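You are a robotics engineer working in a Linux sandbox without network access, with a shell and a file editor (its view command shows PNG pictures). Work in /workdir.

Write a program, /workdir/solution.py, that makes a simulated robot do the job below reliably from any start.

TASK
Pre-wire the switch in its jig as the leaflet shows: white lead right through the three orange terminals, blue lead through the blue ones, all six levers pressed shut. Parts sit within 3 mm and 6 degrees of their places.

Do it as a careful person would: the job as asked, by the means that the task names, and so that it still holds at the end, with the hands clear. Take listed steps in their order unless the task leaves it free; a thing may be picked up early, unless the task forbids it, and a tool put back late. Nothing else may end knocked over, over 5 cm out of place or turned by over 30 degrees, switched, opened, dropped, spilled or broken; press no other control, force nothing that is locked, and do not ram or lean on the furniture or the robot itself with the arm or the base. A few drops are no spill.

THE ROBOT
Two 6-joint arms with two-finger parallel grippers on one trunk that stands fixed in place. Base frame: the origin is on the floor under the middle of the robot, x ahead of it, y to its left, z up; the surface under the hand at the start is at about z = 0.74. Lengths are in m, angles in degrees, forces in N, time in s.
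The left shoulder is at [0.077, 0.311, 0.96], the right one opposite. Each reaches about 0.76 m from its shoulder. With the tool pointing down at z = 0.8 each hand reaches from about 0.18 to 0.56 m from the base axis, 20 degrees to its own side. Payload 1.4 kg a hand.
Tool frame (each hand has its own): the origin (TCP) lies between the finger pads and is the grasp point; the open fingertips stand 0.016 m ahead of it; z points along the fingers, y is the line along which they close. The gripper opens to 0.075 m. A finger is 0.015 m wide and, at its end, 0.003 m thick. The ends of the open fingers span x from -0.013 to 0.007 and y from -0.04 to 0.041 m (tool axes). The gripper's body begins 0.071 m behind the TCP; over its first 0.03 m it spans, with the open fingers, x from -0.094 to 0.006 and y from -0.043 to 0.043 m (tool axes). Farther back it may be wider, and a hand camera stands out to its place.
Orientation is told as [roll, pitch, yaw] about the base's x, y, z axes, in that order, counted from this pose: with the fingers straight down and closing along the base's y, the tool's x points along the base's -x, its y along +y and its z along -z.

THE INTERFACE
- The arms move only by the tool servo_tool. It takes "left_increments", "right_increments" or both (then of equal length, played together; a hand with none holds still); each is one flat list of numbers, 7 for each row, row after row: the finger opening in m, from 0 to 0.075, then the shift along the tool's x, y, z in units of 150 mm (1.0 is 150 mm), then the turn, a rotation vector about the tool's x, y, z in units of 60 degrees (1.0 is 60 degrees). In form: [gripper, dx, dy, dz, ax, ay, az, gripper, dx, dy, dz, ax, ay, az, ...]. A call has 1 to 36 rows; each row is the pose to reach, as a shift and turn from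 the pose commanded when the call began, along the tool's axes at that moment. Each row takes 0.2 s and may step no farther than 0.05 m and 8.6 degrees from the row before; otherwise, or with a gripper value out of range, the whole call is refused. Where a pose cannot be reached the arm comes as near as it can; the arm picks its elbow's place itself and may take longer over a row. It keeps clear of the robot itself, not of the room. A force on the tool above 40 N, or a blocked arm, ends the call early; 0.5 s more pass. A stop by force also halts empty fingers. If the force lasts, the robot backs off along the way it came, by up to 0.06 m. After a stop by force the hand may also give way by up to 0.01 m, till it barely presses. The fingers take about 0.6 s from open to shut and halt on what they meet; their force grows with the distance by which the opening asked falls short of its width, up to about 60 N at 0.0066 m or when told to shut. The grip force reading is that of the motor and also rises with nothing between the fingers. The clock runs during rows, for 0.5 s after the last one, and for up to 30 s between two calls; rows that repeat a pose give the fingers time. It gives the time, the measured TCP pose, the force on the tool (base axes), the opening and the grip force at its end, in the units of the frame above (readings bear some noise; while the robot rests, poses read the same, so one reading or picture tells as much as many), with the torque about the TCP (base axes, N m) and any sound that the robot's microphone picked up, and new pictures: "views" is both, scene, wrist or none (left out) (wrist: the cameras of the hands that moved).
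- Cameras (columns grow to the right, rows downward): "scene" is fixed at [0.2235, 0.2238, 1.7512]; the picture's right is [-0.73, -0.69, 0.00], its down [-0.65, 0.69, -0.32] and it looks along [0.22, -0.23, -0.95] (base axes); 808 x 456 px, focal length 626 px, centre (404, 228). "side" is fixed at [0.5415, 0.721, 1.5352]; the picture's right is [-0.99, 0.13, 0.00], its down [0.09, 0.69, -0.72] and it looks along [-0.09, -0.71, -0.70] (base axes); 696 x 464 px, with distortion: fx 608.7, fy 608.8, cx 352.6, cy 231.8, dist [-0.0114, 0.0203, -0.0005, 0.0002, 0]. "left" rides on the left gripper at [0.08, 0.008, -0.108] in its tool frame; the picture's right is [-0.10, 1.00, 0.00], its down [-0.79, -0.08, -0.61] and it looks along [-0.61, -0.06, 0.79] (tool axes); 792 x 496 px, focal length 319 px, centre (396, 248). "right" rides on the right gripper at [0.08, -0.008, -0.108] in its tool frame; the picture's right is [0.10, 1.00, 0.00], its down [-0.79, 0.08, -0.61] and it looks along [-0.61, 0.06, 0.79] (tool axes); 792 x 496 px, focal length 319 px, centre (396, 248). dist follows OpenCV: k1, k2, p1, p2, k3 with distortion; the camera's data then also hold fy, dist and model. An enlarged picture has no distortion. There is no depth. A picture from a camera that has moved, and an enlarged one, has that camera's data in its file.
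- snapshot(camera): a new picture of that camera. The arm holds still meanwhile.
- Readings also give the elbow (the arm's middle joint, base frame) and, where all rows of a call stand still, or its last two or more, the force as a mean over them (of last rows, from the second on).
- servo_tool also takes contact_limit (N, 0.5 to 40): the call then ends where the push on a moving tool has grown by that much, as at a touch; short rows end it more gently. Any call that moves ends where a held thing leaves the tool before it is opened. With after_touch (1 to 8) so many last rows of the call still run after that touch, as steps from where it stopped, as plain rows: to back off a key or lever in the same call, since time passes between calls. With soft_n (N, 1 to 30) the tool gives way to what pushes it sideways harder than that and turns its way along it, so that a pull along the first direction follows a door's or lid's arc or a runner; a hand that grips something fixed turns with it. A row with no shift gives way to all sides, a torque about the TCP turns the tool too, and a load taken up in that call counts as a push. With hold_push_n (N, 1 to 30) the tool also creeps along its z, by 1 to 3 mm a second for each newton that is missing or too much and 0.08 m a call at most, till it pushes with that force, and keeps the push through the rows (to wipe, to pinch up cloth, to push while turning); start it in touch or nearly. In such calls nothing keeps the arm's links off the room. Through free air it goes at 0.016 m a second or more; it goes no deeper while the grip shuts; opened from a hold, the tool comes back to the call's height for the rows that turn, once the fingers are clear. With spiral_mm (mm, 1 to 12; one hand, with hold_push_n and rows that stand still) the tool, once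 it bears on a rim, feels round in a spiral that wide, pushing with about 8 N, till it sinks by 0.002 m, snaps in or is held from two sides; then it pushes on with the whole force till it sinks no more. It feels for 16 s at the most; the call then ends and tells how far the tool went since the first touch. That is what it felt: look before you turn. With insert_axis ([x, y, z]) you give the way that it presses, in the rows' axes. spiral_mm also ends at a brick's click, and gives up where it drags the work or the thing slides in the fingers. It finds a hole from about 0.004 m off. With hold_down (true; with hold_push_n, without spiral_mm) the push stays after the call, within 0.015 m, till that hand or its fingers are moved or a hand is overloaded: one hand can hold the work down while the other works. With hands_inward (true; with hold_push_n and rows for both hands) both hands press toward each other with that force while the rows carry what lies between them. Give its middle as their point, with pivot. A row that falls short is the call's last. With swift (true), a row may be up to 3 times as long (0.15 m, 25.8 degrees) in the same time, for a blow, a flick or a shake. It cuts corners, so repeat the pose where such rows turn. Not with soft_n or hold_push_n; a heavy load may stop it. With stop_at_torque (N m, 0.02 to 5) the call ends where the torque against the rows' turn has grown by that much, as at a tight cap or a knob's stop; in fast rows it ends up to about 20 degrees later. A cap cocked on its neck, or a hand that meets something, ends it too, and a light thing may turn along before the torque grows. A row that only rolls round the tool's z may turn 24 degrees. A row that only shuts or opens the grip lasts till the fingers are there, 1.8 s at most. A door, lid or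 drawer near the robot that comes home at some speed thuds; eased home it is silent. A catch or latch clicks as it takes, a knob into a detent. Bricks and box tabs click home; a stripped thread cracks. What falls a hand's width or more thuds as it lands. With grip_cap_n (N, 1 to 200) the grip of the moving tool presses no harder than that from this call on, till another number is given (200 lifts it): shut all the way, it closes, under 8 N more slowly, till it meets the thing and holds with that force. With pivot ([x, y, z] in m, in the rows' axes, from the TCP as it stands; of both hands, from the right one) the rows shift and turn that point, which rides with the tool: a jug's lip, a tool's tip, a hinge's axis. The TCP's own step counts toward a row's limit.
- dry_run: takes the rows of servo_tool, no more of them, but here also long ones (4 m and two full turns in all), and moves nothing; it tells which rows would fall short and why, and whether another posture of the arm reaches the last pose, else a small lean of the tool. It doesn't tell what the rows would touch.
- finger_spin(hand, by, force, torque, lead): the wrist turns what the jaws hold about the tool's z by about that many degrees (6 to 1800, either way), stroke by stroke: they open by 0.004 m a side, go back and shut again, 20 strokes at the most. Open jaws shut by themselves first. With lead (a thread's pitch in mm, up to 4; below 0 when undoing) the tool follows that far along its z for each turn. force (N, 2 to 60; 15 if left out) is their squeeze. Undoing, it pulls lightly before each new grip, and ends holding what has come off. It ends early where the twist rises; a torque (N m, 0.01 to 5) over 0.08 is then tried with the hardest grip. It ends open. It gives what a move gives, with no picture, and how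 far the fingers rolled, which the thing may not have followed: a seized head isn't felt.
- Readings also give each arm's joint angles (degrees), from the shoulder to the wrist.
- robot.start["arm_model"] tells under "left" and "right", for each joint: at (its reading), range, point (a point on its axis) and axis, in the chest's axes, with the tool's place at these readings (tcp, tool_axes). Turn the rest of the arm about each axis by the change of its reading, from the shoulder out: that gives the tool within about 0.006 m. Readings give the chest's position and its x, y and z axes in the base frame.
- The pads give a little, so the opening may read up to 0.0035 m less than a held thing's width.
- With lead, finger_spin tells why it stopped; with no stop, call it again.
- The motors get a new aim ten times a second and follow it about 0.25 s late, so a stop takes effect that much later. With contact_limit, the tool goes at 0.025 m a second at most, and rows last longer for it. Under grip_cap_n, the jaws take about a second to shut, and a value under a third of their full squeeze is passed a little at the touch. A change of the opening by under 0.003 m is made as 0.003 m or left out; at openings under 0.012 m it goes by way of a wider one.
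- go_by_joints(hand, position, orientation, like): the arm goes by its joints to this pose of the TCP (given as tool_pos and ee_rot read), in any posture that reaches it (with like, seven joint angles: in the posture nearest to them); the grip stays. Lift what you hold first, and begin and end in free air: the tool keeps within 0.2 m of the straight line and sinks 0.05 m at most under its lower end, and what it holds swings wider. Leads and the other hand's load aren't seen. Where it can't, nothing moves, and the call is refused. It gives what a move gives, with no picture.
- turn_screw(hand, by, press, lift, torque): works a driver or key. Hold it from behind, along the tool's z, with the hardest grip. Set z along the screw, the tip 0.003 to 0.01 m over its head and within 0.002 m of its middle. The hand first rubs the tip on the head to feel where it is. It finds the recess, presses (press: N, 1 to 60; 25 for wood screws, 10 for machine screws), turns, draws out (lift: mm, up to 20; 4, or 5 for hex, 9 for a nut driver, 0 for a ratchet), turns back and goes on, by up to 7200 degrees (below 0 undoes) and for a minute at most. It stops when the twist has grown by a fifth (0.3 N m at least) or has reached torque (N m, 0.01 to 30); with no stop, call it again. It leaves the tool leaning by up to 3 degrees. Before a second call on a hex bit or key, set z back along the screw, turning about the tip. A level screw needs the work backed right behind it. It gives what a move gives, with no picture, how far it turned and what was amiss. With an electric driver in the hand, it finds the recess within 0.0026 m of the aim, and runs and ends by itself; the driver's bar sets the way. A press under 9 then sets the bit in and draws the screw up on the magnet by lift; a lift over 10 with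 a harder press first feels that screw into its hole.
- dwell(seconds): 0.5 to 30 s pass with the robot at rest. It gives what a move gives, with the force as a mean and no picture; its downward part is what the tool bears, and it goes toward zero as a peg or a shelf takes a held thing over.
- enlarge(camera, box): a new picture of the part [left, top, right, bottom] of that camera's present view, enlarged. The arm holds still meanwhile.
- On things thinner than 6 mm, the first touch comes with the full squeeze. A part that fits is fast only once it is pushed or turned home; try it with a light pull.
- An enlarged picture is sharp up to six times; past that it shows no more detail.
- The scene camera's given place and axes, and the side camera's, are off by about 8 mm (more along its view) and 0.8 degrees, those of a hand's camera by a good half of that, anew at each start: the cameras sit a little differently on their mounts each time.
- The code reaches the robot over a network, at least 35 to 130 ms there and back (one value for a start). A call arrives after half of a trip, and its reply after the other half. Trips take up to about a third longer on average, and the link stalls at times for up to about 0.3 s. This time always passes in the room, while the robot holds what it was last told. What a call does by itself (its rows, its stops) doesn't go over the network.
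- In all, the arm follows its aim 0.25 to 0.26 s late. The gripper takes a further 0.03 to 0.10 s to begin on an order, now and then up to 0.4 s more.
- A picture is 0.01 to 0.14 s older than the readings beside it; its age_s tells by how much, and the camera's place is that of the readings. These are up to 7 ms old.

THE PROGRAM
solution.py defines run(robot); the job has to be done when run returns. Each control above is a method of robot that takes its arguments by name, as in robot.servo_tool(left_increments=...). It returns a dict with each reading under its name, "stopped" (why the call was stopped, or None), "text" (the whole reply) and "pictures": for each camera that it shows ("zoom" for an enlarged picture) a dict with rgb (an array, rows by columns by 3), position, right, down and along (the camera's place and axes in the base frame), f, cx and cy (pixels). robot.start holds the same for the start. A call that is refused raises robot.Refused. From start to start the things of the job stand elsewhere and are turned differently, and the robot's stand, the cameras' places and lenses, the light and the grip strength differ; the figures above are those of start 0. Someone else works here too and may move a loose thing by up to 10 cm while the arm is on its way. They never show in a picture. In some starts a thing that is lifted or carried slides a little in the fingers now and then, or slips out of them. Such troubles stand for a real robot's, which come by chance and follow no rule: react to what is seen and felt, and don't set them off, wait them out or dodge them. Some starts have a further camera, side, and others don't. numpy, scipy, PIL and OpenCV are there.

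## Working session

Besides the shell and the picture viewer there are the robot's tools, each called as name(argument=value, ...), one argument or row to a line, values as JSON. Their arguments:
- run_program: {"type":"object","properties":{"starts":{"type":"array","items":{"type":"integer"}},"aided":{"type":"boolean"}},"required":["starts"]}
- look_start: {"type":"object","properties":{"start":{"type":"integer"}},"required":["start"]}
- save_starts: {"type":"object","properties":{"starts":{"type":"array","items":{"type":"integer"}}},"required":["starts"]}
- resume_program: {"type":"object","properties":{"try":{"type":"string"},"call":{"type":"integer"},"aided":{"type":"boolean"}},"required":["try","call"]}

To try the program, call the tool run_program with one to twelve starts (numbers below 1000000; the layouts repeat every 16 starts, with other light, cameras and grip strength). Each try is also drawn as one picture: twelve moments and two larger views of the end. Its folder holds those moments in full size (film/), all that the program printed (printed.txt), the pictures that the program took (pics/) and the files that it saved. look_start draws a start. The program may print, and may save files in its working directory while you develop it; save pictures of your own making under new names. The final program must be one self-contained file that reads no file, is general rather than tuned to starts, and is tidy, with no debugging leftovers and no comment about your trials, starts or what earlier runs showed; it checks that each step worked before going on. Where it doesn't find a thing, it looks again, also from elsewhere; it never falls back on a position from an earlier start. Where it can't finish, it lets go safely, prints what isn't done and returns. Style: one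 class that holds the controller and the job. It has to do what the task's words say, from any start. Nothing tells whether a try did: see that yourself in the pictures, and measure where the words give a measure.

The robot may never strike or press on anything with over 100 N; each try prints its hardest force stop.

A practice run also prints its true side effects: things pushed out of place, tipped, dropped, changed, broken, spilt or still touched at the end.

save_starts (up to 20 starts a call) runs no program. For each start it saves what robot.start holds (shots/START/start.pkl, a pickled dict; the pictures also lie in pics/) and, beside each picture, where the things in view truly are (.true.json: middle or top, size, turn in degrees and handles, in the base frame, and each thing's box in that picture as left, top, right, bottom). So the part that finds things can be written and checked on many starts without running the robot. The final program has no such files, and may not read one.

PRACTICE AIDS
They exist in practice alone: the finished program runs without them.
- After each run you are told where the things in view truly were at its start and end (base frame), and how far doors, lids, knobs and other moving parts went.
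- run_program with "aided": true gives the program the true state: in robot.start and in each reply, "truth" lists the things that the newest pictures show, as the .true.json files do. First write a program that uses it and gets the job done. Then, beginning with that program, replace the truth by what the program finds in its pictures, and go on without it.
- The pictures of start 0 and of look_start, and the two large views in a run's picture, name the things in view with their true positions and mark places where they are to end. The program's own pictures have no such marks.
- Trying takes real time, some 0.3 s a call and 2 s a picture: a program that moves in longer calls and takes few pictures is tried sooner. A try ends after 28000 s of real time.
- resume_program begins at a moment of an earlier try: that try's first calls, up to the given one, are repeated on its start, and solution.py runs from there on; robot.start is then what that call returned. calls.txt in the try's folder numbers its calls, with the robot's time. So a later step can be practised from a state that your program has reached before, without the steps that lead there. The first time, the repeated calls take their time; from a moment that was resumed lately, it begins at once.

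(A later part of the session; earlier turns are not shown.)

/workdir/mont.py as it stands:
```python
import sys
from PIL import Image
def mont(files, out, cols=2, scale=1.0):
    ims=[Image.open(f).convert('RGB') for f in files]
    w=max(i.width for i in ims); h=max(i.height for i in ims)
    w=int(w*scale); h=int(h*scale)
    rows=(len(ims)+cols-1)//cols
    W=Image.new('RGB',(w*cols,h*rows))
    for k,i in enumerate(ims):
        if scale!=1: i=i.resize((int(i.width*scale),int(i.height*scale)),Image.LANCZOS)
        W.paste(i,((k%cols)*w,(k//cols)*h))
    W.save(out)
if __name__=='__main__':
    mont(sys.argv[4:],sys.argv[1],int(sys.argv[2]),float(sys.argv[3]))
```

```bash
cd /workdir && cat src/d_job.py dev/wrap.py dev/x6.py dev/off.py
```

```text
    # ------------------------------------------------------------ finding the things

    def calibrate(self, hand):
        """Learns how the hand's camera sits from the open fingertips."""
        self.fingers(hand, WIDE)
        return self.measure(self.look(hand, hand, margin=0.012), hand)

    def identify(self, view, name, near, reach, heights=(0,)):
        """Finds name, turned any way, within reach of the point near, level at one of these heights."""
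        view.T, shape, others = self.where(view.camera), self.shape(name), self.others(name)
        turns, spread = np.arange(0, 360, 4) * DEG, np.diag(sigmas(10, 10, 8, 2, 2, 5) ** 2)
        starts = [T for height in heights
                  for T in search(view, shape, pose((*near[:2], BENCH_Z + height)), reach, turns, CELLS[name], 2)]
        fits = [(fit(view, shape, T, others, spread, T), T) for T in starts + [T @ yawed(np.pi) for T in starts]]
        found, T = max(fits, key=lambda pair: pair[0].share)
        if found.share < 0.5:
            return False
        self.enter(name, None, T, sigmas(30, 30, .7, 0 if name in SIDES else .2, .7 if name in SIDES else .2, 10))
        return self.measure(view, name, [found.T])

    def survey(self):
        """Finds jig, rack and switch in the scene picture."""
        view = self.picture('scene')
        for name in ('jig', 'rack', 'switch'):
            for T in search(view, self.shape(name), pose((0.46, 0, BENCH_Z)), (0.2, 0.42), np.arange(0, 360, 10) * DEG):
                close = self.picture('scene', carry(T, self.shape(name).points), 0.03)
                if self.identify(close, name, T[:3, 3], 0.025):
                    break
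            if name == 'rack':
                for lead in SIDES:
                    self.identify(close, lead, self.where('rack')[:3, 3], 0.035, [NOTCH])
        return view

    def map_clutter(self, view):
        """Notes how far each spot of the bench is from things that are no part of this job."""
        view.T, cell = self.where(view.camera), 4 * MM
        grid, odds = overhead(view, np.array([0.54, 0.04, BENCH_Z]), (65, 115), cell)
        ours = np.isfinite(cast(self.others(None), view.T[:3, 3], grid.reshape(-1, 3))[0]).reshape(grid.shape[:2])
        taken = (odds[..., BENCH] + odds[..., DARK] < 0.25) & ~binary_dilation(ours, iterations=4)
        taken = binary_opening(taken, np.ones((2, 2)))
        taken |= binary_closing(taken, iterations=3)
        unseen = odds.max(-1) < 0.2
        self.clutter = Record(origin=grid[0, 0, :2], cell=cell, low=distance_transform_edt(~(taken | unseen)) * cell,
                              tall=(distance_transform_edt(~taken) - distance_transform_edt(taken)) * cell)

    def prepare(self):
        for hand in HANDS:
            self.park(hand)
            self.calibrate(hand)
        scene = self.survey()
        for hand in HANDS:
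            jig = self.where('jig')[:3, 3]
            self.face(hand, jig, self.bearing(hand, jig), 55, 0.28)
            self.spot(self.look(hand, 'jig', margin=0.05), 'jig', 0.05)
            self.park(hand)
        self.map_clutter(scene)

    # ------------------------------------------------------------ picking and placing

    def grasps(self, name):
        """(cost, the tool's pose in the thing's frame) for each way to hold it."""
        if name == 'switch':
            return [(lean / 20 + (yaw % 180) / 300, fingertips((0, 0, 13), yaw, lean))
                    for yaw in (0, 90, 180, 270) for lean in (0, 15, 30)]
        return [(0, fingertips((LEAD_HOLD, 0, -4), 180))]

    def effort(self, hand, T):
        cost = self.strain(hand, T)
        return cost if cost == np.inf or posture(self.arms[hand], raised(T, 0.05)) is not None else np.inf

    def plan(self, name, start, goals):
        """The easiest hand and grasp to take name from start to one of the (cost, pose) goals."""
        best = Record(cost=np.inf)
        for hand, (cost, grasp) in product(HANDS, self.grasps(name)):
            cost += self.effort(hand, start @ grasp) if cost < best.cost else 0
            for extra, goal in goals:
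                if cost + extra < best.cost:
                    total = cost + extra + self.effort(hand, goal @ grasp)
                    if total < best.cost:
                        best = Record(cost=total, hand=hand, grasp=grasp, goal=goal)
        return best

    def free_spots(self, name, height):
        """Poses on the bare bench in front of the jig."""
        things = [carry(self.where(n), self.shape(n).points) for n in THINGS if n != name and n in self.frames]
        spots = np.array([(x, y, BENCH_Z + height) for x in (0.36, 0.32) for y in np.arange(-0.2, 0.21, 0.04)])
        room = norm(spots[:, None, :2] - np.vstack(things)[:, :2], axis=2).min(1)
        room = np.minimum(room, self.clutter_at(spots)[0])
        chosen = spots[np.argsort(np.abs(spots[:, 1]) - spots[:, 0] - 10 * np.minimum(room, 0.075))[:2]]
        return [pose(spot) @ yawed(yaw * DEG) for spot in chosen for yaw in range(0, 360, 45)]

    def route(self, name, goals):
        """A plan straight to a goal or, where that is too awkward, to a spot from which it is easy."""
        start = self.where(name)
        plan = self.plan(name, start, goals)
        plan.direct = True
        if plan.cost > DETOUR:
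            spots = [(DETOUR + self.plan(name, spot, goals).cost, spot) for spot in self.free_spots(name, 0)]
            detour = self.plan(name, start, spots)
            if detour.cost < plan.cost:
                plan, detour.direct = detour, False
        if plan.cost == np.inf:
            raise Mishap(f'the {name} is out of reach')
        return plan

    def pick(self, name, hand, grasp):
        """Takes name up."""
        opening, width = (WIDE, 0.04) if name == 'switch' else (0.024, 0)
        self.park(OTHER[hand])
        self.fingers(hand, opening)
        self.travel(hand, self.hover(hand, self.where(name) @ grasp, 0.09))
        self.loosen(name, sigmas(2, 2, 0, 0, 0, 2))
        if not self.spot(self.look(hand, name, margin=0.03), name, 0.02):
            raise Mishap(f'the {name} is not where it was')
        self.move(hand, backed(self.where(name) @ grasp, 0.04))
        if not self.measure(self.look(hand, name), name):
            raise Mishap(f'the {name} is not where it was')
        self.move(hand, self.where(name) @ grasp, 0.006)
        if self.fingers(hand, 0) < width:
            raise Mishap(f'the fingers got no hold of the {name}')
        self.attach(name, hand, sigmas(1.5, 1.5, 1, 2, 2, 2))
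        if name in SIDES:
            self.square_lead(name, hand)
        self.move(hand, raised(self.where(hand), 0.04))
        self.measure(self.look(hand, name), name)

    def square_lead(self, name, hand):
        """The pads have pushed the lead into the plane between them."""
        T = self.frames[name].T
        along = T[:3, 0] * [1, 0, 1] / norm(T[[0, 2], 0])
        across = np.array([0, np.sign(T[1, 1]), 0])
        self.enter(name, hand, framed([along, across, np.cross(along, across)], T[:3, 3] * [1, 0, 1]), sigmas(2, .5, 2, 0, 2, .7))

    def hover(self, hand, T, distance):
        """The pose as far as can be reached, up to distance, behind T."""
        poses = [backed(T, d) for d in np.linspace(distance, 0.04, 4)]
        return next((P for P in poses if posture(self.arms[hand], P) is not None), raised(T, 0.05))

    def put(self, name, hand, goal):
        """Sets name down at goal, which is given in the jig's frame, and lets go."""
        def over(height):
            return raised(self.where('jig') @ goal, height) @ inv(self.frames[name].T)

        self.travel(hand, over(0.045))
        for height in (0.045, 0.018):
            self.move(hand, over(height), 0.005)
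            view = self.look(hand, name, 'jig')
            self.measure(view, 'jig')
            self.loosen(name, sigmas(1, 1, 1, 2, 2, 2))
            self.measure(view, name)
        self.settle(hand, over(0.04), over(0.018), 1.5 * MM)
        self.move(hand, over(-0.003), 0.005, False)
        self.attach(name, 'jig', sigmas(1, 1, 1, 1, 1, 1))
        self.fingers(hand, WIDE)
        self.move(hand, backed(self.where(hand), 0.07))
        view = self.look(hand, name, 'jig')
        self.measure(view, 'jig')
        return self.measure(view, name)

    # ------------------------------------------------------------ the steps of the job

    def seat_switch(self):
        while True:
            plan = self.route('switch', [(0, self.where('jig') @ pose((0, 0, SEAT)))])
            goal = inv(self.where('jig')) @ plan.goal
            self.pick('switch', plan.hand, plan.grasp)
            self.put('switch', plan.hand, goal)
            if plan.direct:
                return

    def home(self, name, roll=0):
        """The lead's place in the switch's frame."""
        return pose(np.array(HOME) * [1, SIDES[name], 1] * MM, (roll * DEG, 0, 0))

    def thread(self, name):
        plan = self.route(name, [(roll / 15, self.where('switch') @ self.home(name, roll)) for roll in (0, 10, 20, 30)])
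        hand, home = plan.hand, inv(self.where('switch')) @ plan.goal

        def at(depth, height=0):
            """The hand's pose with the lead's tip this deep in the terminals."""
            return self.where('switch') @ pose(((STROKE - depth) * MM, 0, height)) @ home @ inv(self.frames[name].T)

        def watch():
            view = self.look(OTHER[hand], 'switch')
            self.measure(view, 'switch')
            self.measure(self.look(OTHER[hand], name, margin=0.008), name)

        self.pick(name, hand, plan.grasp)
        self.travel(hand, at(STROKE, 0.05))
        view = self.look(hand, 'jig', name)
        for thing in ('jig', 'switch', name):
            self.measure(view, thing)
        self.follow(hand, self.line(hand, [at(-30, 0.03), at(-30, 0.005)]), False)
        mouth = carry(self.where('switch') @ home, (0, 0, 0))
        self.face(OTHER[hand], mouth, heading(self.where('switch')) / DEG + 80, 25, 0.3, [at(STROKE + 20)])
        watch()
        for k in range(2):
            self.stroke(hand, at(-32), at(-5))
            watch()
            self.say('TIP', carry(inv(home) @ self.seen_from('switch', name), (-.058, 0, 0)) * 1000 + [58 - STROKE, 0, 0])
        self.stroke(hand, at(-20), at(8), False)
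        for depth in (8, 25, 45, 55, 65, 75):
            if depth > 8:
                self.move(hand, at(depth), 0.005, False)
            self.loosen(name, sigmas(1, .5, .5, 0, 1, 1))
            self.loosen('switch', sigmas(1, .3, .3, .3, .3, .3))
            watch()
            self.say('TIP', depth, carry(inv(home) @ self.seen_from('switch', name), (-.058, 0, 0)) * 1000 + [58 - STROKE, 0, 0], twist(inv(home) @ self.seen_from('switch', name)) * U)
            self.tell(name); self.tell('switch')
        self.attach(name, 'switch', sigmas(1, .5, .5, 0, 1, 1))
        self.move(hand, self.where(hand), free=False)
        self.fingers(hand, 0.014)
        self.move(hand, backed(self.where(hand), 0.04))
        watch()
        self.tell(name); self.tell('switch')

import time, pickle, sys
np.set_printoptions(precision=2, suppress=True, linewidth=200)
U = np.repeat([1000, 1 / DEG], 3)
class Dbg(Wiring):
    verbose = False
    def __init__(self, robot):
        self.n = 0; self.lines = []; self.truth = {}; self.log = []
        super().__init__(robot); self.reading = robot.start; self.keep(robot.start)
    def keep(self, r):
        for t in r.get('truth', []): self.truth[t['name']] = t
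    def say(self, *a):
        self.lines.append('%6.1f ' % self.reading['time_s'] + ' '.join(str(x) for x in a))
    def flush(self):
        open('dbg.txt', 'w').write('\n'.join(self.lines) + '\n'); pickle.dump(self.log, open('views.pkl', 'wb'))
    def picture(self, camera, about=None, margin=0.015):
        rb = self.robot; me = self
        class P:
            def __getattr__(s, k):
                def f(**kw):
                    r = getattr(rb, k)(**kw); me.keep(r); me.pic = list(r['pictures'].values())[0]; return r
                return f
        self.robot = P()
        try: v = super().picture(camera, about, margin)
        finally: self.robot = rb
        self.n += 1; v.n = self.n; v.im = v.rgb.astype(np.uint8).copy(); v.png = cv2.imencode('.jpg', self.pic['rgb'][:, :, ::-1], [1, 95])[1]
        cv2.imwrite('v%03d.jpg' % v.n, v.im[:, :, ::-1]); return v
    def state(self):
        return dict(T={n: self.where(n) for n in self.frames}, P=self.covariance.copy(), levers=dict(self.levers), opening={h: a.opening for h, a in self.arms.items()},
                    q={h: a.q.copy() for h, a in self.arms.items()}, parent={n: f.parent for n, f in self.frames.items()}, truth=dict(self.truth))
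    def measure(self, view, name, starts=(None,), least=0.5):
        T0 = inv(self.where(view.camera)) @ self.where(name); before = self.state(); t = time.time()
        S = self.doubt(view.camera, name)[1]
        ok = super().measure(view, name, starts, least); f = self.last_fit
        Tc = before['T'][view.camera]; d = twist(inv(Tc @ T0) @ f.T)
        self.say('v%d' % view.n, view.camera, name, 'OK' if ok else 'FAIL', 'share %.2f n %d' % (f.share, f.count), 'inn', d * U, 'sig', np.sqrt(np.diag(S)) * U, 'chi %.1f' % np.sqrt(d @ solve(S, d)))
        v = Record(**vars(view)); v.T = Tc
        e = outline(v, self.shape(name), f.T, [(self.shape(n), before['T'][n]) for n in self.frames if n != name and not n.endswith('camera')])
        if len(e.pixels):
            off, w = match(v, e, 3)
            for p, o, k in zip(e.pixels, off, w):
                cv2.circle(view.im, tuple((p * 16).round().astype(int)), 16, (0, 255, 0) if k > .3 and abs(o) < 1.5 else (255, 0, 255) if k > .3 else (255, 0, 0), -1, cv2.LINE_AA, 4)
        cv2.imwrite('v%03d.jpg' % view.n, view.im[:, :, ::-1])
        self.log.append(dict(n=view.n, png=view.png, f=view.f, centre=view.centre, bench=view.bench, camera=view.camera, name=name, ok=ok, share=f.share, before=before, after=self.state(), S=S, fit=f.T, starts=starts))
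        return ok
    def note(self, reply):
        super().note(reply); self.keep(reply)
        extra = [k for k in reply if not (k.startswith('stop') or k.startswith('left') or k.startswith('right') or k.startswith('chest') or k in ('time_s', 'text', 'truth', 'pictures', 'stopped'))]
        odd = [l for l in reply['text'].split('\n') if not (l.startswith(('left_', 'right_', 'chest', 'time_s', 'stops so')) or 'joints allow' in l)]
        if odd: self.say('REPLY', odd)
    def report(self, tag, hand, path, **k):
        arm = self.arms[hand]; goal = forward(arm, path[-1])[0]; T = self.where(hand)
        if self.verbose: self.say('  ' + tag, hand, len(path), 'to', goal[:3, 3] * 1000, 'err', (T[:3, 3] - goal[:3, 3]) * 1000, 'dq', (self.joints(hand) - path[-1]) / DEG, 'F', self.reading[hand + '_contact_force'], 'w', round(arm.opening * 1000, 1), k or '')
    def follow(self, hand, path, *a, **options):
        r = super().follow(hand, path, *a, **options); self.report('follow', hand, path, **options); return r
    def tell(self, name):
        key = {'switch': 'lever-terminal switch', 'white': 'white bridge lead', 'blue': 'blue bridge lead'}[name]
        T = self.where(name); t = self.truth.get(key)
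        self.say('TELL', name, carry(T, (0, 0, .014 if name == 'switch' else 0)) * 1000, 'yaw %.1f' % (heading(T) / DEG), 'truth', t and (t['centre'], t['yaw'], t['tilt']), *self.rel(name, key))
    def rel(self, name, key):
        if name == 'switch' or key not in self.truth: return ()
        s = self.truth['lever-terminal switch']; S = pose(s['centre']) @ yawed(s['yaw'] * DEG) @ pose((0, 0, -.014))
        return 'in switch: est', self.seen_from('switch', name)[:3, 3] * 1000, 'true', carry(inv(S), self.truth[key]['centre']) * 1000
def run(robot):
    w = Dbg(robot); w.verbose = True
    try:
        w.prepare(); w.tell('switch'); w.tell('white'); w.tell('blue')
        w.seat_switch(); w.tell('switch'); w.say('in jig', twist(w.frames['switch'].T) * U)
        w.thread('white')
        for h in HANDS: w.say(h, 'offset', w.arms[h].offset / DEG, 'lag', w.arms[h].lag.T / DEG)
    finally: w.flush()
import pickle,sys,subprocess
src=''.join(open('/workdir/src/'+f).read() for f in ('a_geometry.py','b_vision.py','c_control.py'))
exec(src)
np.set_printoptions(precision=2,suppress=True,linewidth=200)
U = np.repeat([1000, 1 / DEG], 3)
SH={'jig': jig_model(), 'rack': rack_model(), 'white': lead_model(PALE), 'blue': lead_model(BLUE)}
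def load(run): return pickle.load(open(run+'/views.pkl','rb'))
def shp(e,n):
    s=e['before']
    return hand_model(round(s['opening'][n]/MM,1)) if n in HANDS else switch_model(tuple(s['levers'].values())) if n=='switch' else SH[n]
def mkview(e,key='before'):
    rgb=cv2.imdecode(e['png'],1)[:,:,::-1]
    return Record(camera=e['camera'],T=e[key]['T'][e['camera']],bench=e['bench'],f=e['f'],centre=e['centre'],rgb=cv2.GaussianBlur(rgb.astype(np.float32),(0,0),.8),raw=rgb)
def oth(e,key='before'): return [(shp(e,n),T) for n,T in e[key]['T'].items() if n!=e['name'] and not n.endswith('camera')]
def draw(v,shape,T,others,im=None):
    im=v.raw.copy() if im is None else im
    e=outline(v,shape,T,others)
    if len(e.pixels):
        off,w=match(v,e,3)
        for p,o,k in zip(e.pixels,off,w):
            cv2.circle(im, tuple((p * 16).round().astype(int)), 16, (0, 255, 0) if k > .3 and abs(o) < 1.5 else (255, 0, 255) if k > .3 else (255, 0, 0), -1, cv2.LINE_AA, 4)
    return im
```

```bash
cd /workdir && ls runs/018_start0 runs/018_start0/* | head -120 && cat runs/018_start0/dbg.txt | cut -c1-260
```

```text
runs/018_start0/calls.txt
runs/018_start0/dbg.txt
runs/018_start0/film.png
runs/018_start0/printed.txt
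runs/018_start0/solution.py
runs/018_start0/v001.jpg
runs/018_start0/v002.jpg
runs/018_start0/v003.jpg
runs/018_start0/v004.jpg
runs/018_start0/v005.jpg
runs/018_start0/v006.jpg
runs/018_start0/v007.jpg
runs/018_start0/v008.jpg
runs/018_start0/v009.jpg
runs/018_start0/v010.jpg
runs/018_start0/v011.jpg
runs/018_start0/v012.jpg
runs/018_start0/v013.jpg
runs/018_start0/v014.jpg
runs/018_start0/v015.jpg
runs/018_start0/v016.jpg
runs/018_start0/v017.jpg
runs/018_start0/v018.jpg
runs/018_start0/v019.jpg
runs/018_start0/v020.jpg
runs/018_start0/v021.jpg
runs/018_start0/v022.jpg
runs/018_start0/v023.jpg
runs/018_start0/v024.jpg
runs/018_start0/v025.jpg
runs/018_start0/v026.jpg
runs/018_start0/v027.jpg
runs/018_start0/v028.jpg
runs/018_start0/v029.jpg
runs/018_start0/v030.jpg
runs/018_start0/views.pkl

runs/018_start0:
calls.txt
dbg.txt
film
film.png
pics
printed.txt
solution.py
v001.jpg
v002.jpg
v003.jpg
v004.jpg
v005.jpg
v006.jpg
v007.jpg
v008.jpg
v009.jpg
v010.jpg
v011.jpg
v012.jpg
v013.jpg
v014.jpg
v015.jpg
v016.jpg
v017.jpg
v018.jpg
v019.jpg
v020.jpg
v021.jpg
v022.jpg
v023.jpg
v024.jpg
v025.jpg
v026.jpg
v027.jpg
v028.jpg
v029.jpg
v030.jpg
views.pkl

runs/018_start0/film:
00_0s.png
01_8s.png
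02_16s.png
03_31s.png
04_43s.png
05_61s.png
06_66s.png
07_81s.png
08_94s.png
09_109s.png
10_116s.png
11_126s.png

runs/018_start0/pics:
000_left.json
000_left.png
000_right.json
000_right.png
000_scene.json
000_scene.png
000_side.json
000_side.png
003_zoom.json
003_zoom.png
007_zoom.json
007_zoom.png
008_scene.json
008_scene.png
009_zoom.json
009_zoom.png
010_zoom.json
010_zoom.png
011_zoom.json
011_zoom.png
014_zoom.json
014_zoom.png
018_zoom.json
018_zoom.png
024_zoom.json
024_zoom.png
026_zoom.json
026_zoom.png
   2.1   follow left 4 to [242. 450. 946.] err [-0.   0.   2.4] dq [ 0.15 -0.44 -0.14  0.2   0.22  0.05] F [0.8, -0.1, 0.3] w 75.0 
   3.1 v1 left camera left OK share 1.00 n 212 inn [-2.65 -1.81  7.1  -0.17  0.21 -0.04] sig [4.09 4.09 4.08 0.37 0.37 0.37] chi 2.0
   6.3   follow right 8 to [ 267. -300.  946.] err [-1.3 -0.6  0.3] dq [-0.04 -0.49  0.34 -0.06  0.2   0.16] F [-0.3, -0.3, -0.7] w 75.0 
   7.3 v2 right camera right OK share 1.00 n 210 inn [ 4.46 -3.06 -4.89  0.08 -0.    0.06] sig [4.09 4.09 4.08 0.37 0.37 0.37] chi 1.8
   7.3 v4 scene camera jig OK share 0.93 n 489 inn [  5.7    6.85 -20.41   0.09   0.09  -1.18] sig [34.38 34.29 13.87  0.83  0.83 10.03] chi 1.6
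   7.3 v5 scene camera rack OK share 0.98 n 395 inn [ 2.72  1.96 -5.54 -0.2  -0.21  2.57] sig [32.01 32.33  8.43  0.51  0.48 10.03] chi 1.0
   7.3 v5 scene camera white OK share 0.98 n 230 inn [ 1.02  0.94 -4.89  0.    0.02 -1.53] sig [34.95 33.02 40.4   0.34  0.78 10.03] chi 0.2
   7.3 v5 scene camera blue OK share 0.97 n 242 inn [-2.12 -0.97  2.88 -0.   -0.03 -1.54] sig [34.77 32.4  40.4   0.33  0.78 10.03] chi 0.2
   7.3 v6 scene camera switch OK share 0.90 n 416 inn [ 1.21  0.67  4.66 -0.12  0.52  0.97] sig [31.33 31.24  7.64  0.4   0.38 10.03] chi 1.5
  16.4   follow left 20 to [431.75  70.13 873.43] err [-4.65 -0.43 -3.53] dq [ 0.18  0.19  0.5   0.2  -0.58 -0.37] F [-2.3, 1.1, -0.3] w 75.0 
  16.4 v7 left camera jig OK share 0.98 n 503 inn [-12.71 -16.3   -7.91  -4.46   0.69   0.64] sig [22.28 22.27 19.98  3.14  2.55  2.96] chi 2.2
  21.7   follow left 19 to [242. 450. 946.] err [-0.81 -0.4   1.85] dq [-0.07 -0.41 -0.04  0.28 -0.06 -0.  ] F [-0.6, -1.1, 0.2] w 75.0 
  26.3   follow right 16 to [437.94  10.16 883.18] err [-1.45  0.43  0.31] dq [ 0.07 -0.51  0.87 -0.46 -0.09  0.57] F [-0.1, -0.7, -0.4] w 75.0 
  26.3 v8 right camera jig OK share 0.95 n 482 inn [-25.26  -2.82  13.75   3.27   3.33  -2.  ] sig [22.74 21.85 22.14  3.02  2.7   2.96] chi 3.6
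  30.8   follow right 15 to [ 267. -300.  946.] err [-0.1  -0.4   0.04] dq [ 0.04 -0.1   0.07 -0.05  0.2   0.04] F [0.4, 0.3, -0.5] w 75.0 
  30.8 TELL switch [525.97 199.95 754.04] yaw 152.0 truth ([0.519, 0.211, 0.754], 152.0, 0)
  30.8 TELL white [ 457.45 -151.66  765.  ] yaw -90.5 truth ([0.452, -0.14, 0.765], -90.0, 0) in switch: est [-104.35  342.7    24.69] true [-105.63  341.37   25.  ]
  30.8 TELL blue [ 413.34 -150.83  765.  ] yaw -90.5 truth ([0.408, -0.14, 0.765], -90.0, 0) in switch: est [-64.99 362.64  24.8 ] true [-66.78 362.03  25.  ]
  37.7   follow left 21 to [537.69 222.6  855.94] err [-0.19 -0.12 -2.63] dq [-0.03  0.58 -0.47  0.26 -0.13  0.08] F [0.4, 0.6, 0.2] w 75.0 
  37.7 v9 left camera switch OK share 0.80 n 362 inn [-3.42  1.25  2.62 -0.82 -0.51 -0.56] sig [4.32 4.26 3.69 0.63 0.77 2.07] chi 2.1
  40.0   follow left 4 to [536.36 207.82 807.77] err [-0.66 -0.62  0.22] dq [-0.01 -0.13  0.2  -0.08 -0.29  0.29] F [-1.5, 0.5, -0.1] w 75.0 
  40.0 v10 left camera switch OK share 0.88 n 378 inn [ 0.03 -1.88 -1.06 -0.12 -0.14  0.17] sig [0.92 1.37 1.65 0.26 0.25 0.26] chi 3.0
  42.9   follow left 7 to [530.88 199.55 769.02] err [ 0.23 -1.09  0.67] dq [ 0.06 -0.05 -0.07  0.05 -0.17 -0.19] F [0.6, 0.2, -0.1] w 75.0 
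  47.2   follow left 4 to [531.12 198.57 809.79] err [-2.26  0.71 -5.57] dq [-0.01  0.78 -0.16  0.26  0.03  0.02] F [-1.5, -0.2, -0.8] w 56.3 
  47.2 v11 left camera switch OK share 0.70 n 288 inn [-0.01  0.01  0.07  0.18  0.02  0.03] sig [1.68 1.89 1.62 2.01 2.01 2.01] chi 0.1
  54.2   follow left 26 to [481.32  39.02 832.52] err [-5.05  2.54 -4.83] dq [-0.12 -0.05  1.15 -0.09 -0.7  -0.75] F [-0.4, 0.0, -1.1] w 56.3 
  55.8   follow left 2 to [481.33  39.02 832.52] err [-2.21  0.9  -1.64] dq [-0.03 -0.01  0.37  0.11 -0.27 -0.21] F [0.4, -0.5, -1.1] w 56.3 
  55.8 v12 left camera jig OK share 0.99 n 385 inn [ 3.55 -1.78 -0.56 -0.16 -0.25 -0.23] sig [2.99 3.07 2.63 0.51 0.46 0.52] chi 1.4
  55.8 v12 left camera switch OK share 0.67 n 280 inn [-0.03 -0.02  0.12  0.35 -0.06 -0.14] sig [1.03 1.35 1.39 2.02 2.01 2.01] chi 0.2
  58.6   follow left 6 to [481.02  39.42 805.54] err [-0.73  0.03 -1.96] dq [ 0.06  0.17  0.12 -0.11  0.04 -0.02] F [-0.3, 0.2, -0.7] w 56.3 
  58.6 v13 left camera jig OK share 0.95 n 419 inn [-0.7   0.3   0.16  0.   -0.01  0.11] sig [0.71 1.08 1.46 0.26 0.25 0.21] chi 1.2
  58.6 v13 left camera switch OK share 0.67 n 279 inn [ 0.   -0.03  0.02 -0.1   0.01  0.07] sig [1.03 1.35 1.38 2.03 2.01 2.02] chi 0.1
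  60.7   follow left 3 to [484.68  46.24 827.56] err [-0.01  1.29  1.23] dq [-0.09 -0.55  0.75 -0.45  0.08 -0.2 ] F [0.3, -0.1, -0.7] w 56.3 
  63.0   follow left 5 to [481.1   39.46 805.54] err [-0.32 -0.54 -0.58] dq [-0.03  0.3  -0.44  0.36 -0.31 -0.02] F [0.3, 0.3, -0.3] w 56.3 
  65.2   follow left 5 to [481.08  39.47 784.54] err [-0.37 -0.27  4.5 ] dq [-0.01 -0.22 -0.67  1.07 -0.17  0.  ] F [-0.1, -0.3, 3.3] w 56.3 
  69.1   follow left 6 to [465.08  37.95 856.55] err [ 1.59 -1.87  1.95] dq [-0.    0.   -0.41 -0.06 -0.22  0.16] F [-0.6, -0.2, -0.3] w 75.0 
  69.1 v14 left camera jig OK share 0.96 n 476 inn [-0.56 -0.26 -0.58 -0.15  0.02  0.02] sig [1.59 1.81 2.06 0.3  0.27 0.27] chi 0.6
  69.1 v14 left camera switch OK share 0.71 n 293 inn [-0.93  0.18 -0.18  0.16  0.03  0.03] sig [1.25 1.57 1.81 1.06 1.03 1.05] chi 0.8
  69.1 TELL switch [482.35  38.95 773.41] yaw -90.8 truth ([0.475, 0.051, 0.772], -90.0, 0)
  69.1 in jig [-0.32 -0.26 19.64  0.01 -0.04 -0.01]
  74.9   follow left 21 to [242. 450. 946.] err [-0.72 -0.04  3.68] dq [-0.   -1.23  0.25 -0.05  0.08 -0.19] F [-0.8, 0.3, 0.8] w 75.0 
  81.2   follow right 17 to [ 456.33 -182.6   866.99] err [-3.39 -2.63 -2.31] dq [-0.21 -0.08  0.72 -0.   -0.05  0.5 ] F [-1.1, -0.1, -0.1] w 24.1 
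  81.2 v15 right camera white OK share 0.95 n 189 inn [  0.53 -11.85  -4.27  -0.81   0.05   0.78] sig [5.56 4.15 8.64 0.61 0.85 2.07] chi 2.9
  83.9   follow right 5 to [ 452.9  -180.2   816.91] err [-1.83 -1.3  -0.7 ] dq [-0.06 -0.14  0.44 -0.03  0.02 -0.  ] F [-1.0, -1.4, -0.7] w 24.1 
  83.9 v16 right camera white OK share 0.81 n 162 inn [-1.27 -1.62 -3.01  0.2   0.2  -0.08] sig [4.49 1.03 6.66 0.55 0.75 0.24] chi 1.6
  86.8   follow right 7 to [ 452.91 -179.67  776.83] err [1.24 0.04 0.18] dq [ 0.02  0.38 -0.71  0.51  0.21  0.07] F [-0.1, 0.2, 1.0] w 24.1 
  90.3   follow right 4 to [ 452.93 -180.07  816.87] err [-1.63 -1.17 -2.7 ] dq [-0.08  0.12  0.48 -0.28 -0.04 -0.09] F [-0.8, -1.3, -0.9] w 2.2 
  90.3 v17 right camera white OK share 0.75 n 113 inn [ 0.03 -0.09  0.18 -0.01 -0.37  0.09] sig [4.72 0.57 5.11 0.22 2.01 0.74] chi 0.3
  93.9   follow right 11 to [490.47 -20.78 843.46] err [-0.93  1.55  3.73] dq [ 0.12 -0.06 -0.78  0.8  -0.28 -0.12] F [0.6, 0.2, 0.0] w 2.2 
  93.9 v18 right camera jig OK share 0.92 n 387 inn [ 0.17  7.33  3.86  1.22  0.33 -0.26] sig [3.02 3.08 3.45 0.53 0.48 0.5 ] chi 2.7
  93.9 v18 right camera switch OK share 0.88 n 119 inn [ 0.37  0.41 -0.51  0.19  0.11  0.01] sig [1.11 0.75 1.9  0.38 0.32 0.3 ] chi 1.1
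  93.9 v18 right camera white OK share 0.69 n 86 inn [ 0.24  0.    0.22 -0.   -0.02  0.01] sig [4.5  0.28 4.86 0.21 0.94 0.18] chi 0.1
  97.7   follow right 11 to [ 488.14 -105.06  797.41] err [-2.26  0.41  0.23] dq [ 0.14 -0.2   0.28  0.13 -0.07  0.44] F [0.5, 0.2, -0.5] w 2.2 
 102.6   follow left 18 to [289.18  42.23 911.72] err [ 0.58 -2.58  6.31] dq [-0.08 -0.63 -0.69  0.45 -0.58 -0.44] F [-0.4, -0.1, -1.0] w 75.0 
 102.6 v19 left camera switch OK share 0.69 n 251 inn [-3.34 -0.04 -4.19 -0.12 -0.26  0.35] sig [4.4  3.38 4.36 0.45 0.59 0.49] chi 1.8
 102.6 v20 left camera white OK share 0.83 n 167 inn [ 1.68  6.75 -0.19  0.29 -0.05  0.05] sig [ 5.94 12.28  9.12  0.42  0.81  0.36] chi 1.8
 104.6   follow right 1 to [ 488.76 -104.78  790.76] err [-1.53 -0.19  1.32] dq [ 0.02 -0.46  0.5  -0.07 -0.14  0.19] F [-1.2, 0.1, -0.6] w 2.2 
 107.0   follow right 6 to [490.45 -79.77 791.49] err [0.24 0.05 2.11] dq [-0.02 -0.3   0.06  0.06 -0.01  0.08] F [-0.3, -0.2, -0.2] w 2.2 
 107.0 v21 left camera switch OK share 0.75 n 291 inn [-0.3   0.41 -0.21  0.13  0.    0.06] sig [1.04 2.32 1.61 0.24 0.23 0.25] chi 0.7
 107.0 v22 left camera white OK share 0.85 n 175 inn [ 3.42  6.23 -2.47  0.11 -0.07  0.1 ] sig [ 4.78 12.2   9.16  0.41  0.33  0.35] chi 2.6
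 107.0 TIP [6.43 1.97 3.29]
 109.4   follow right 3 to [ 489.04 -104.94  790.67] err [-1.11 -1.65 -4.1 ] dq [-0.06  0.31  0.43 -0.43  0.12  0.04] F [-0.4, 0.8, -0.8] w 2.2 
 111.8   follow right 6 to [490.7  -79.92 791.39] err [0.26 1.54 0.7 ] dq [ 0.09  0.21 -0.59  0.41 -0.12  0.1 ] F [0.0, -0.4, -0.8] w 2.2 
 111.8 v23 left camera switch OK share 0.75 n 289 inn [ 0.02  0.25 -0.16  0.13 -0.03  0.  ] sig [1.04 2.27 1.59 0.21 0.21 0.22] chi 0.7
 111.8 v24 left camera white OK share 0.78 n 164 inn [ 2.9   5.54 -3.54  0.03  0.13 -0.25] sig [ 4.77 12.22  9.2   0.42  0.32  0.36] chi 1.5
 111.8 TIP [4.43 1.24 0.99]
 114.0   follow right 2 to [489.56 -93.05 790.73] err [-1.27 -1.58 -4.78] dq [-0.03  0.43  0.37 -0.4   0.16  0.13] F [-0.9, 0.6, -0.1] w 2.2 
 116.4   follow right 6 to [491.29 -67.02 791.45] err [ 0.03 -5.16  1.12] dq [-0.32 -0.45  0.7  -0.01  0.56  0.02] F [-0.7, -0.6, -0.7] w 2.2 
 116.4 v25 left camera switch OK share 0.71 n 273 inn [-0.4  -0.43 -0.21  0.12 -0.01  0.19] sig [1.26 2.22 1.48 0.35 0.35 0.36] chi 0.9
 116.4 v26 left camera white OK share 0.81 n 163 inn [ 3.06  6.45 -4.59  0.02  0.26 -0.22] sig [ 4.48 12.22  9.34  0.43  1.05  1.07] chi 0.9
 116.4 TIP 8 [-1.61  1.38  0.44] [52.78  0.7   0.82  0.02 -0.38 -0.68]
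 116.4 TELL white [494.52 -42.45 781.82] yaw -91.9 truth ([0.493, -0.035, 0.779], -91.0, 12) in switch: est [83.78 11.54 23.43] true [86. 18. 21.]
 116.4 TELL switch [484.71  41.55 772.34] yaw -91.1 truth ([0.475, 0.051, 0.772], -90.0, 0)
 119.2   follow right 5 to [491.94 -49.23 791.6 ] err [ -2.09 -21.32   4.2 ] dq [-1.2  -0.71  0.84  2.49  2.1   0.12] F [-0.8, -3.5, 1.2] w 2.2 
 119.2 v27 left camera switch OK share 0.69 n 268 inn [ 0.09 -0.15  0.08  0.04 -0.02  0.1 ] sig [1.04 2.15 1.33 0.36 0.35 0.37] chi 0.3
 119.2 v28 left camera white OK share 0.84 n 167 inn [ 2.96  6.75 -3.83  0.09  0.09  0.24] sig [ 3.85 12.34  9.26  0.42  1.2   1.31] chi 1.5
 119.2 TIP 25 [-1.8   0.82 -0.06] [52.5   0.02  3.34 -0.79 -3.35 -0.81]
 119.2 TELL white [493.46 -42.27 784.23] yaw -92.5 truth ([0.493, -0.035, 0.781], -91.0, 12) in switch: est [83.5  10.44 25.79] true [86. 18. 23.]
 119.2 TELL switch [484.65  41.4  772.35] yaw -91.1 truth ([0.475, 0.051, 0.772], -90.0, 0)
 122.7   follow right 9 to [492.16 -28.46 791.46] err [ -2.27 -40.51   9.81] dq [-2.24 -0.93  0.67  5.54  4.23  0.23] F [-1.1, -5.7, 3.0] w 2.2 
 122.7 v29 left camera switch OK share 0.70 n 288 inn [ 0.   -0.27  0.17  0.01 -0.04  0.07] sig [1.26 2.19 1.47 0.37 0.36 0.38] chi 0.3
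 122.7 v30 left camera white OK share 0.80 n 163 inn [ 1.71  2.97 -3.11 -0.06  0.47  0.2 ] sig [ 3.29 12.55  9.19  0.43  1.32  1.51] chi 1.0
 122.7 TIP 45 [-1.58  1.73 -0.68] [52.44  0.3   5.84 -1.63 -6.44 -1.5 ]
 122.7 TELL white [493.65 -41.81 786.83] yaw -93.5 truth ([0.491, -0.034, 0.784], -93.0, 12) in switch: est [83.44 10.29 28.31] true [85. 16. 26.]
 122.7 TELL switch [484.86  41.77 772.38] yaw -91.0 truth ([0.475, 0.051, 0.772], -90.0, 0)
 125.5 REPLY ['right hand out of reach, approached as far as the arm can: row 8 (row 8: the arm would meet the other arm; short by 0.005 m and 1.0 degrees)']
```

View /workdir/start0/pics/000_scene.png

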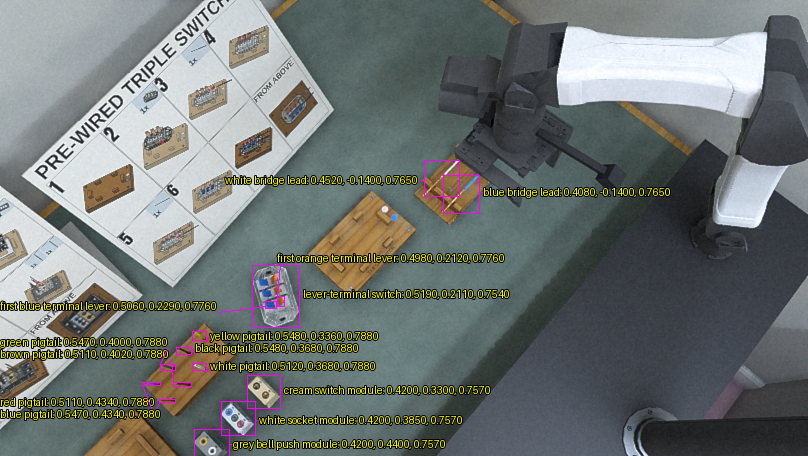

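```bash
cd /workdir && python3 mont.py /tmp/m.png 2 1 runs/018_start0/v015.jpg runs/018_start0/v016.jpg runs/018_start0/v017.jpg runs/018_start0/v018.jpg runs/018_start0/v023.jpg runs/018_start0/v024.jpg
```

```text
(no output)
```

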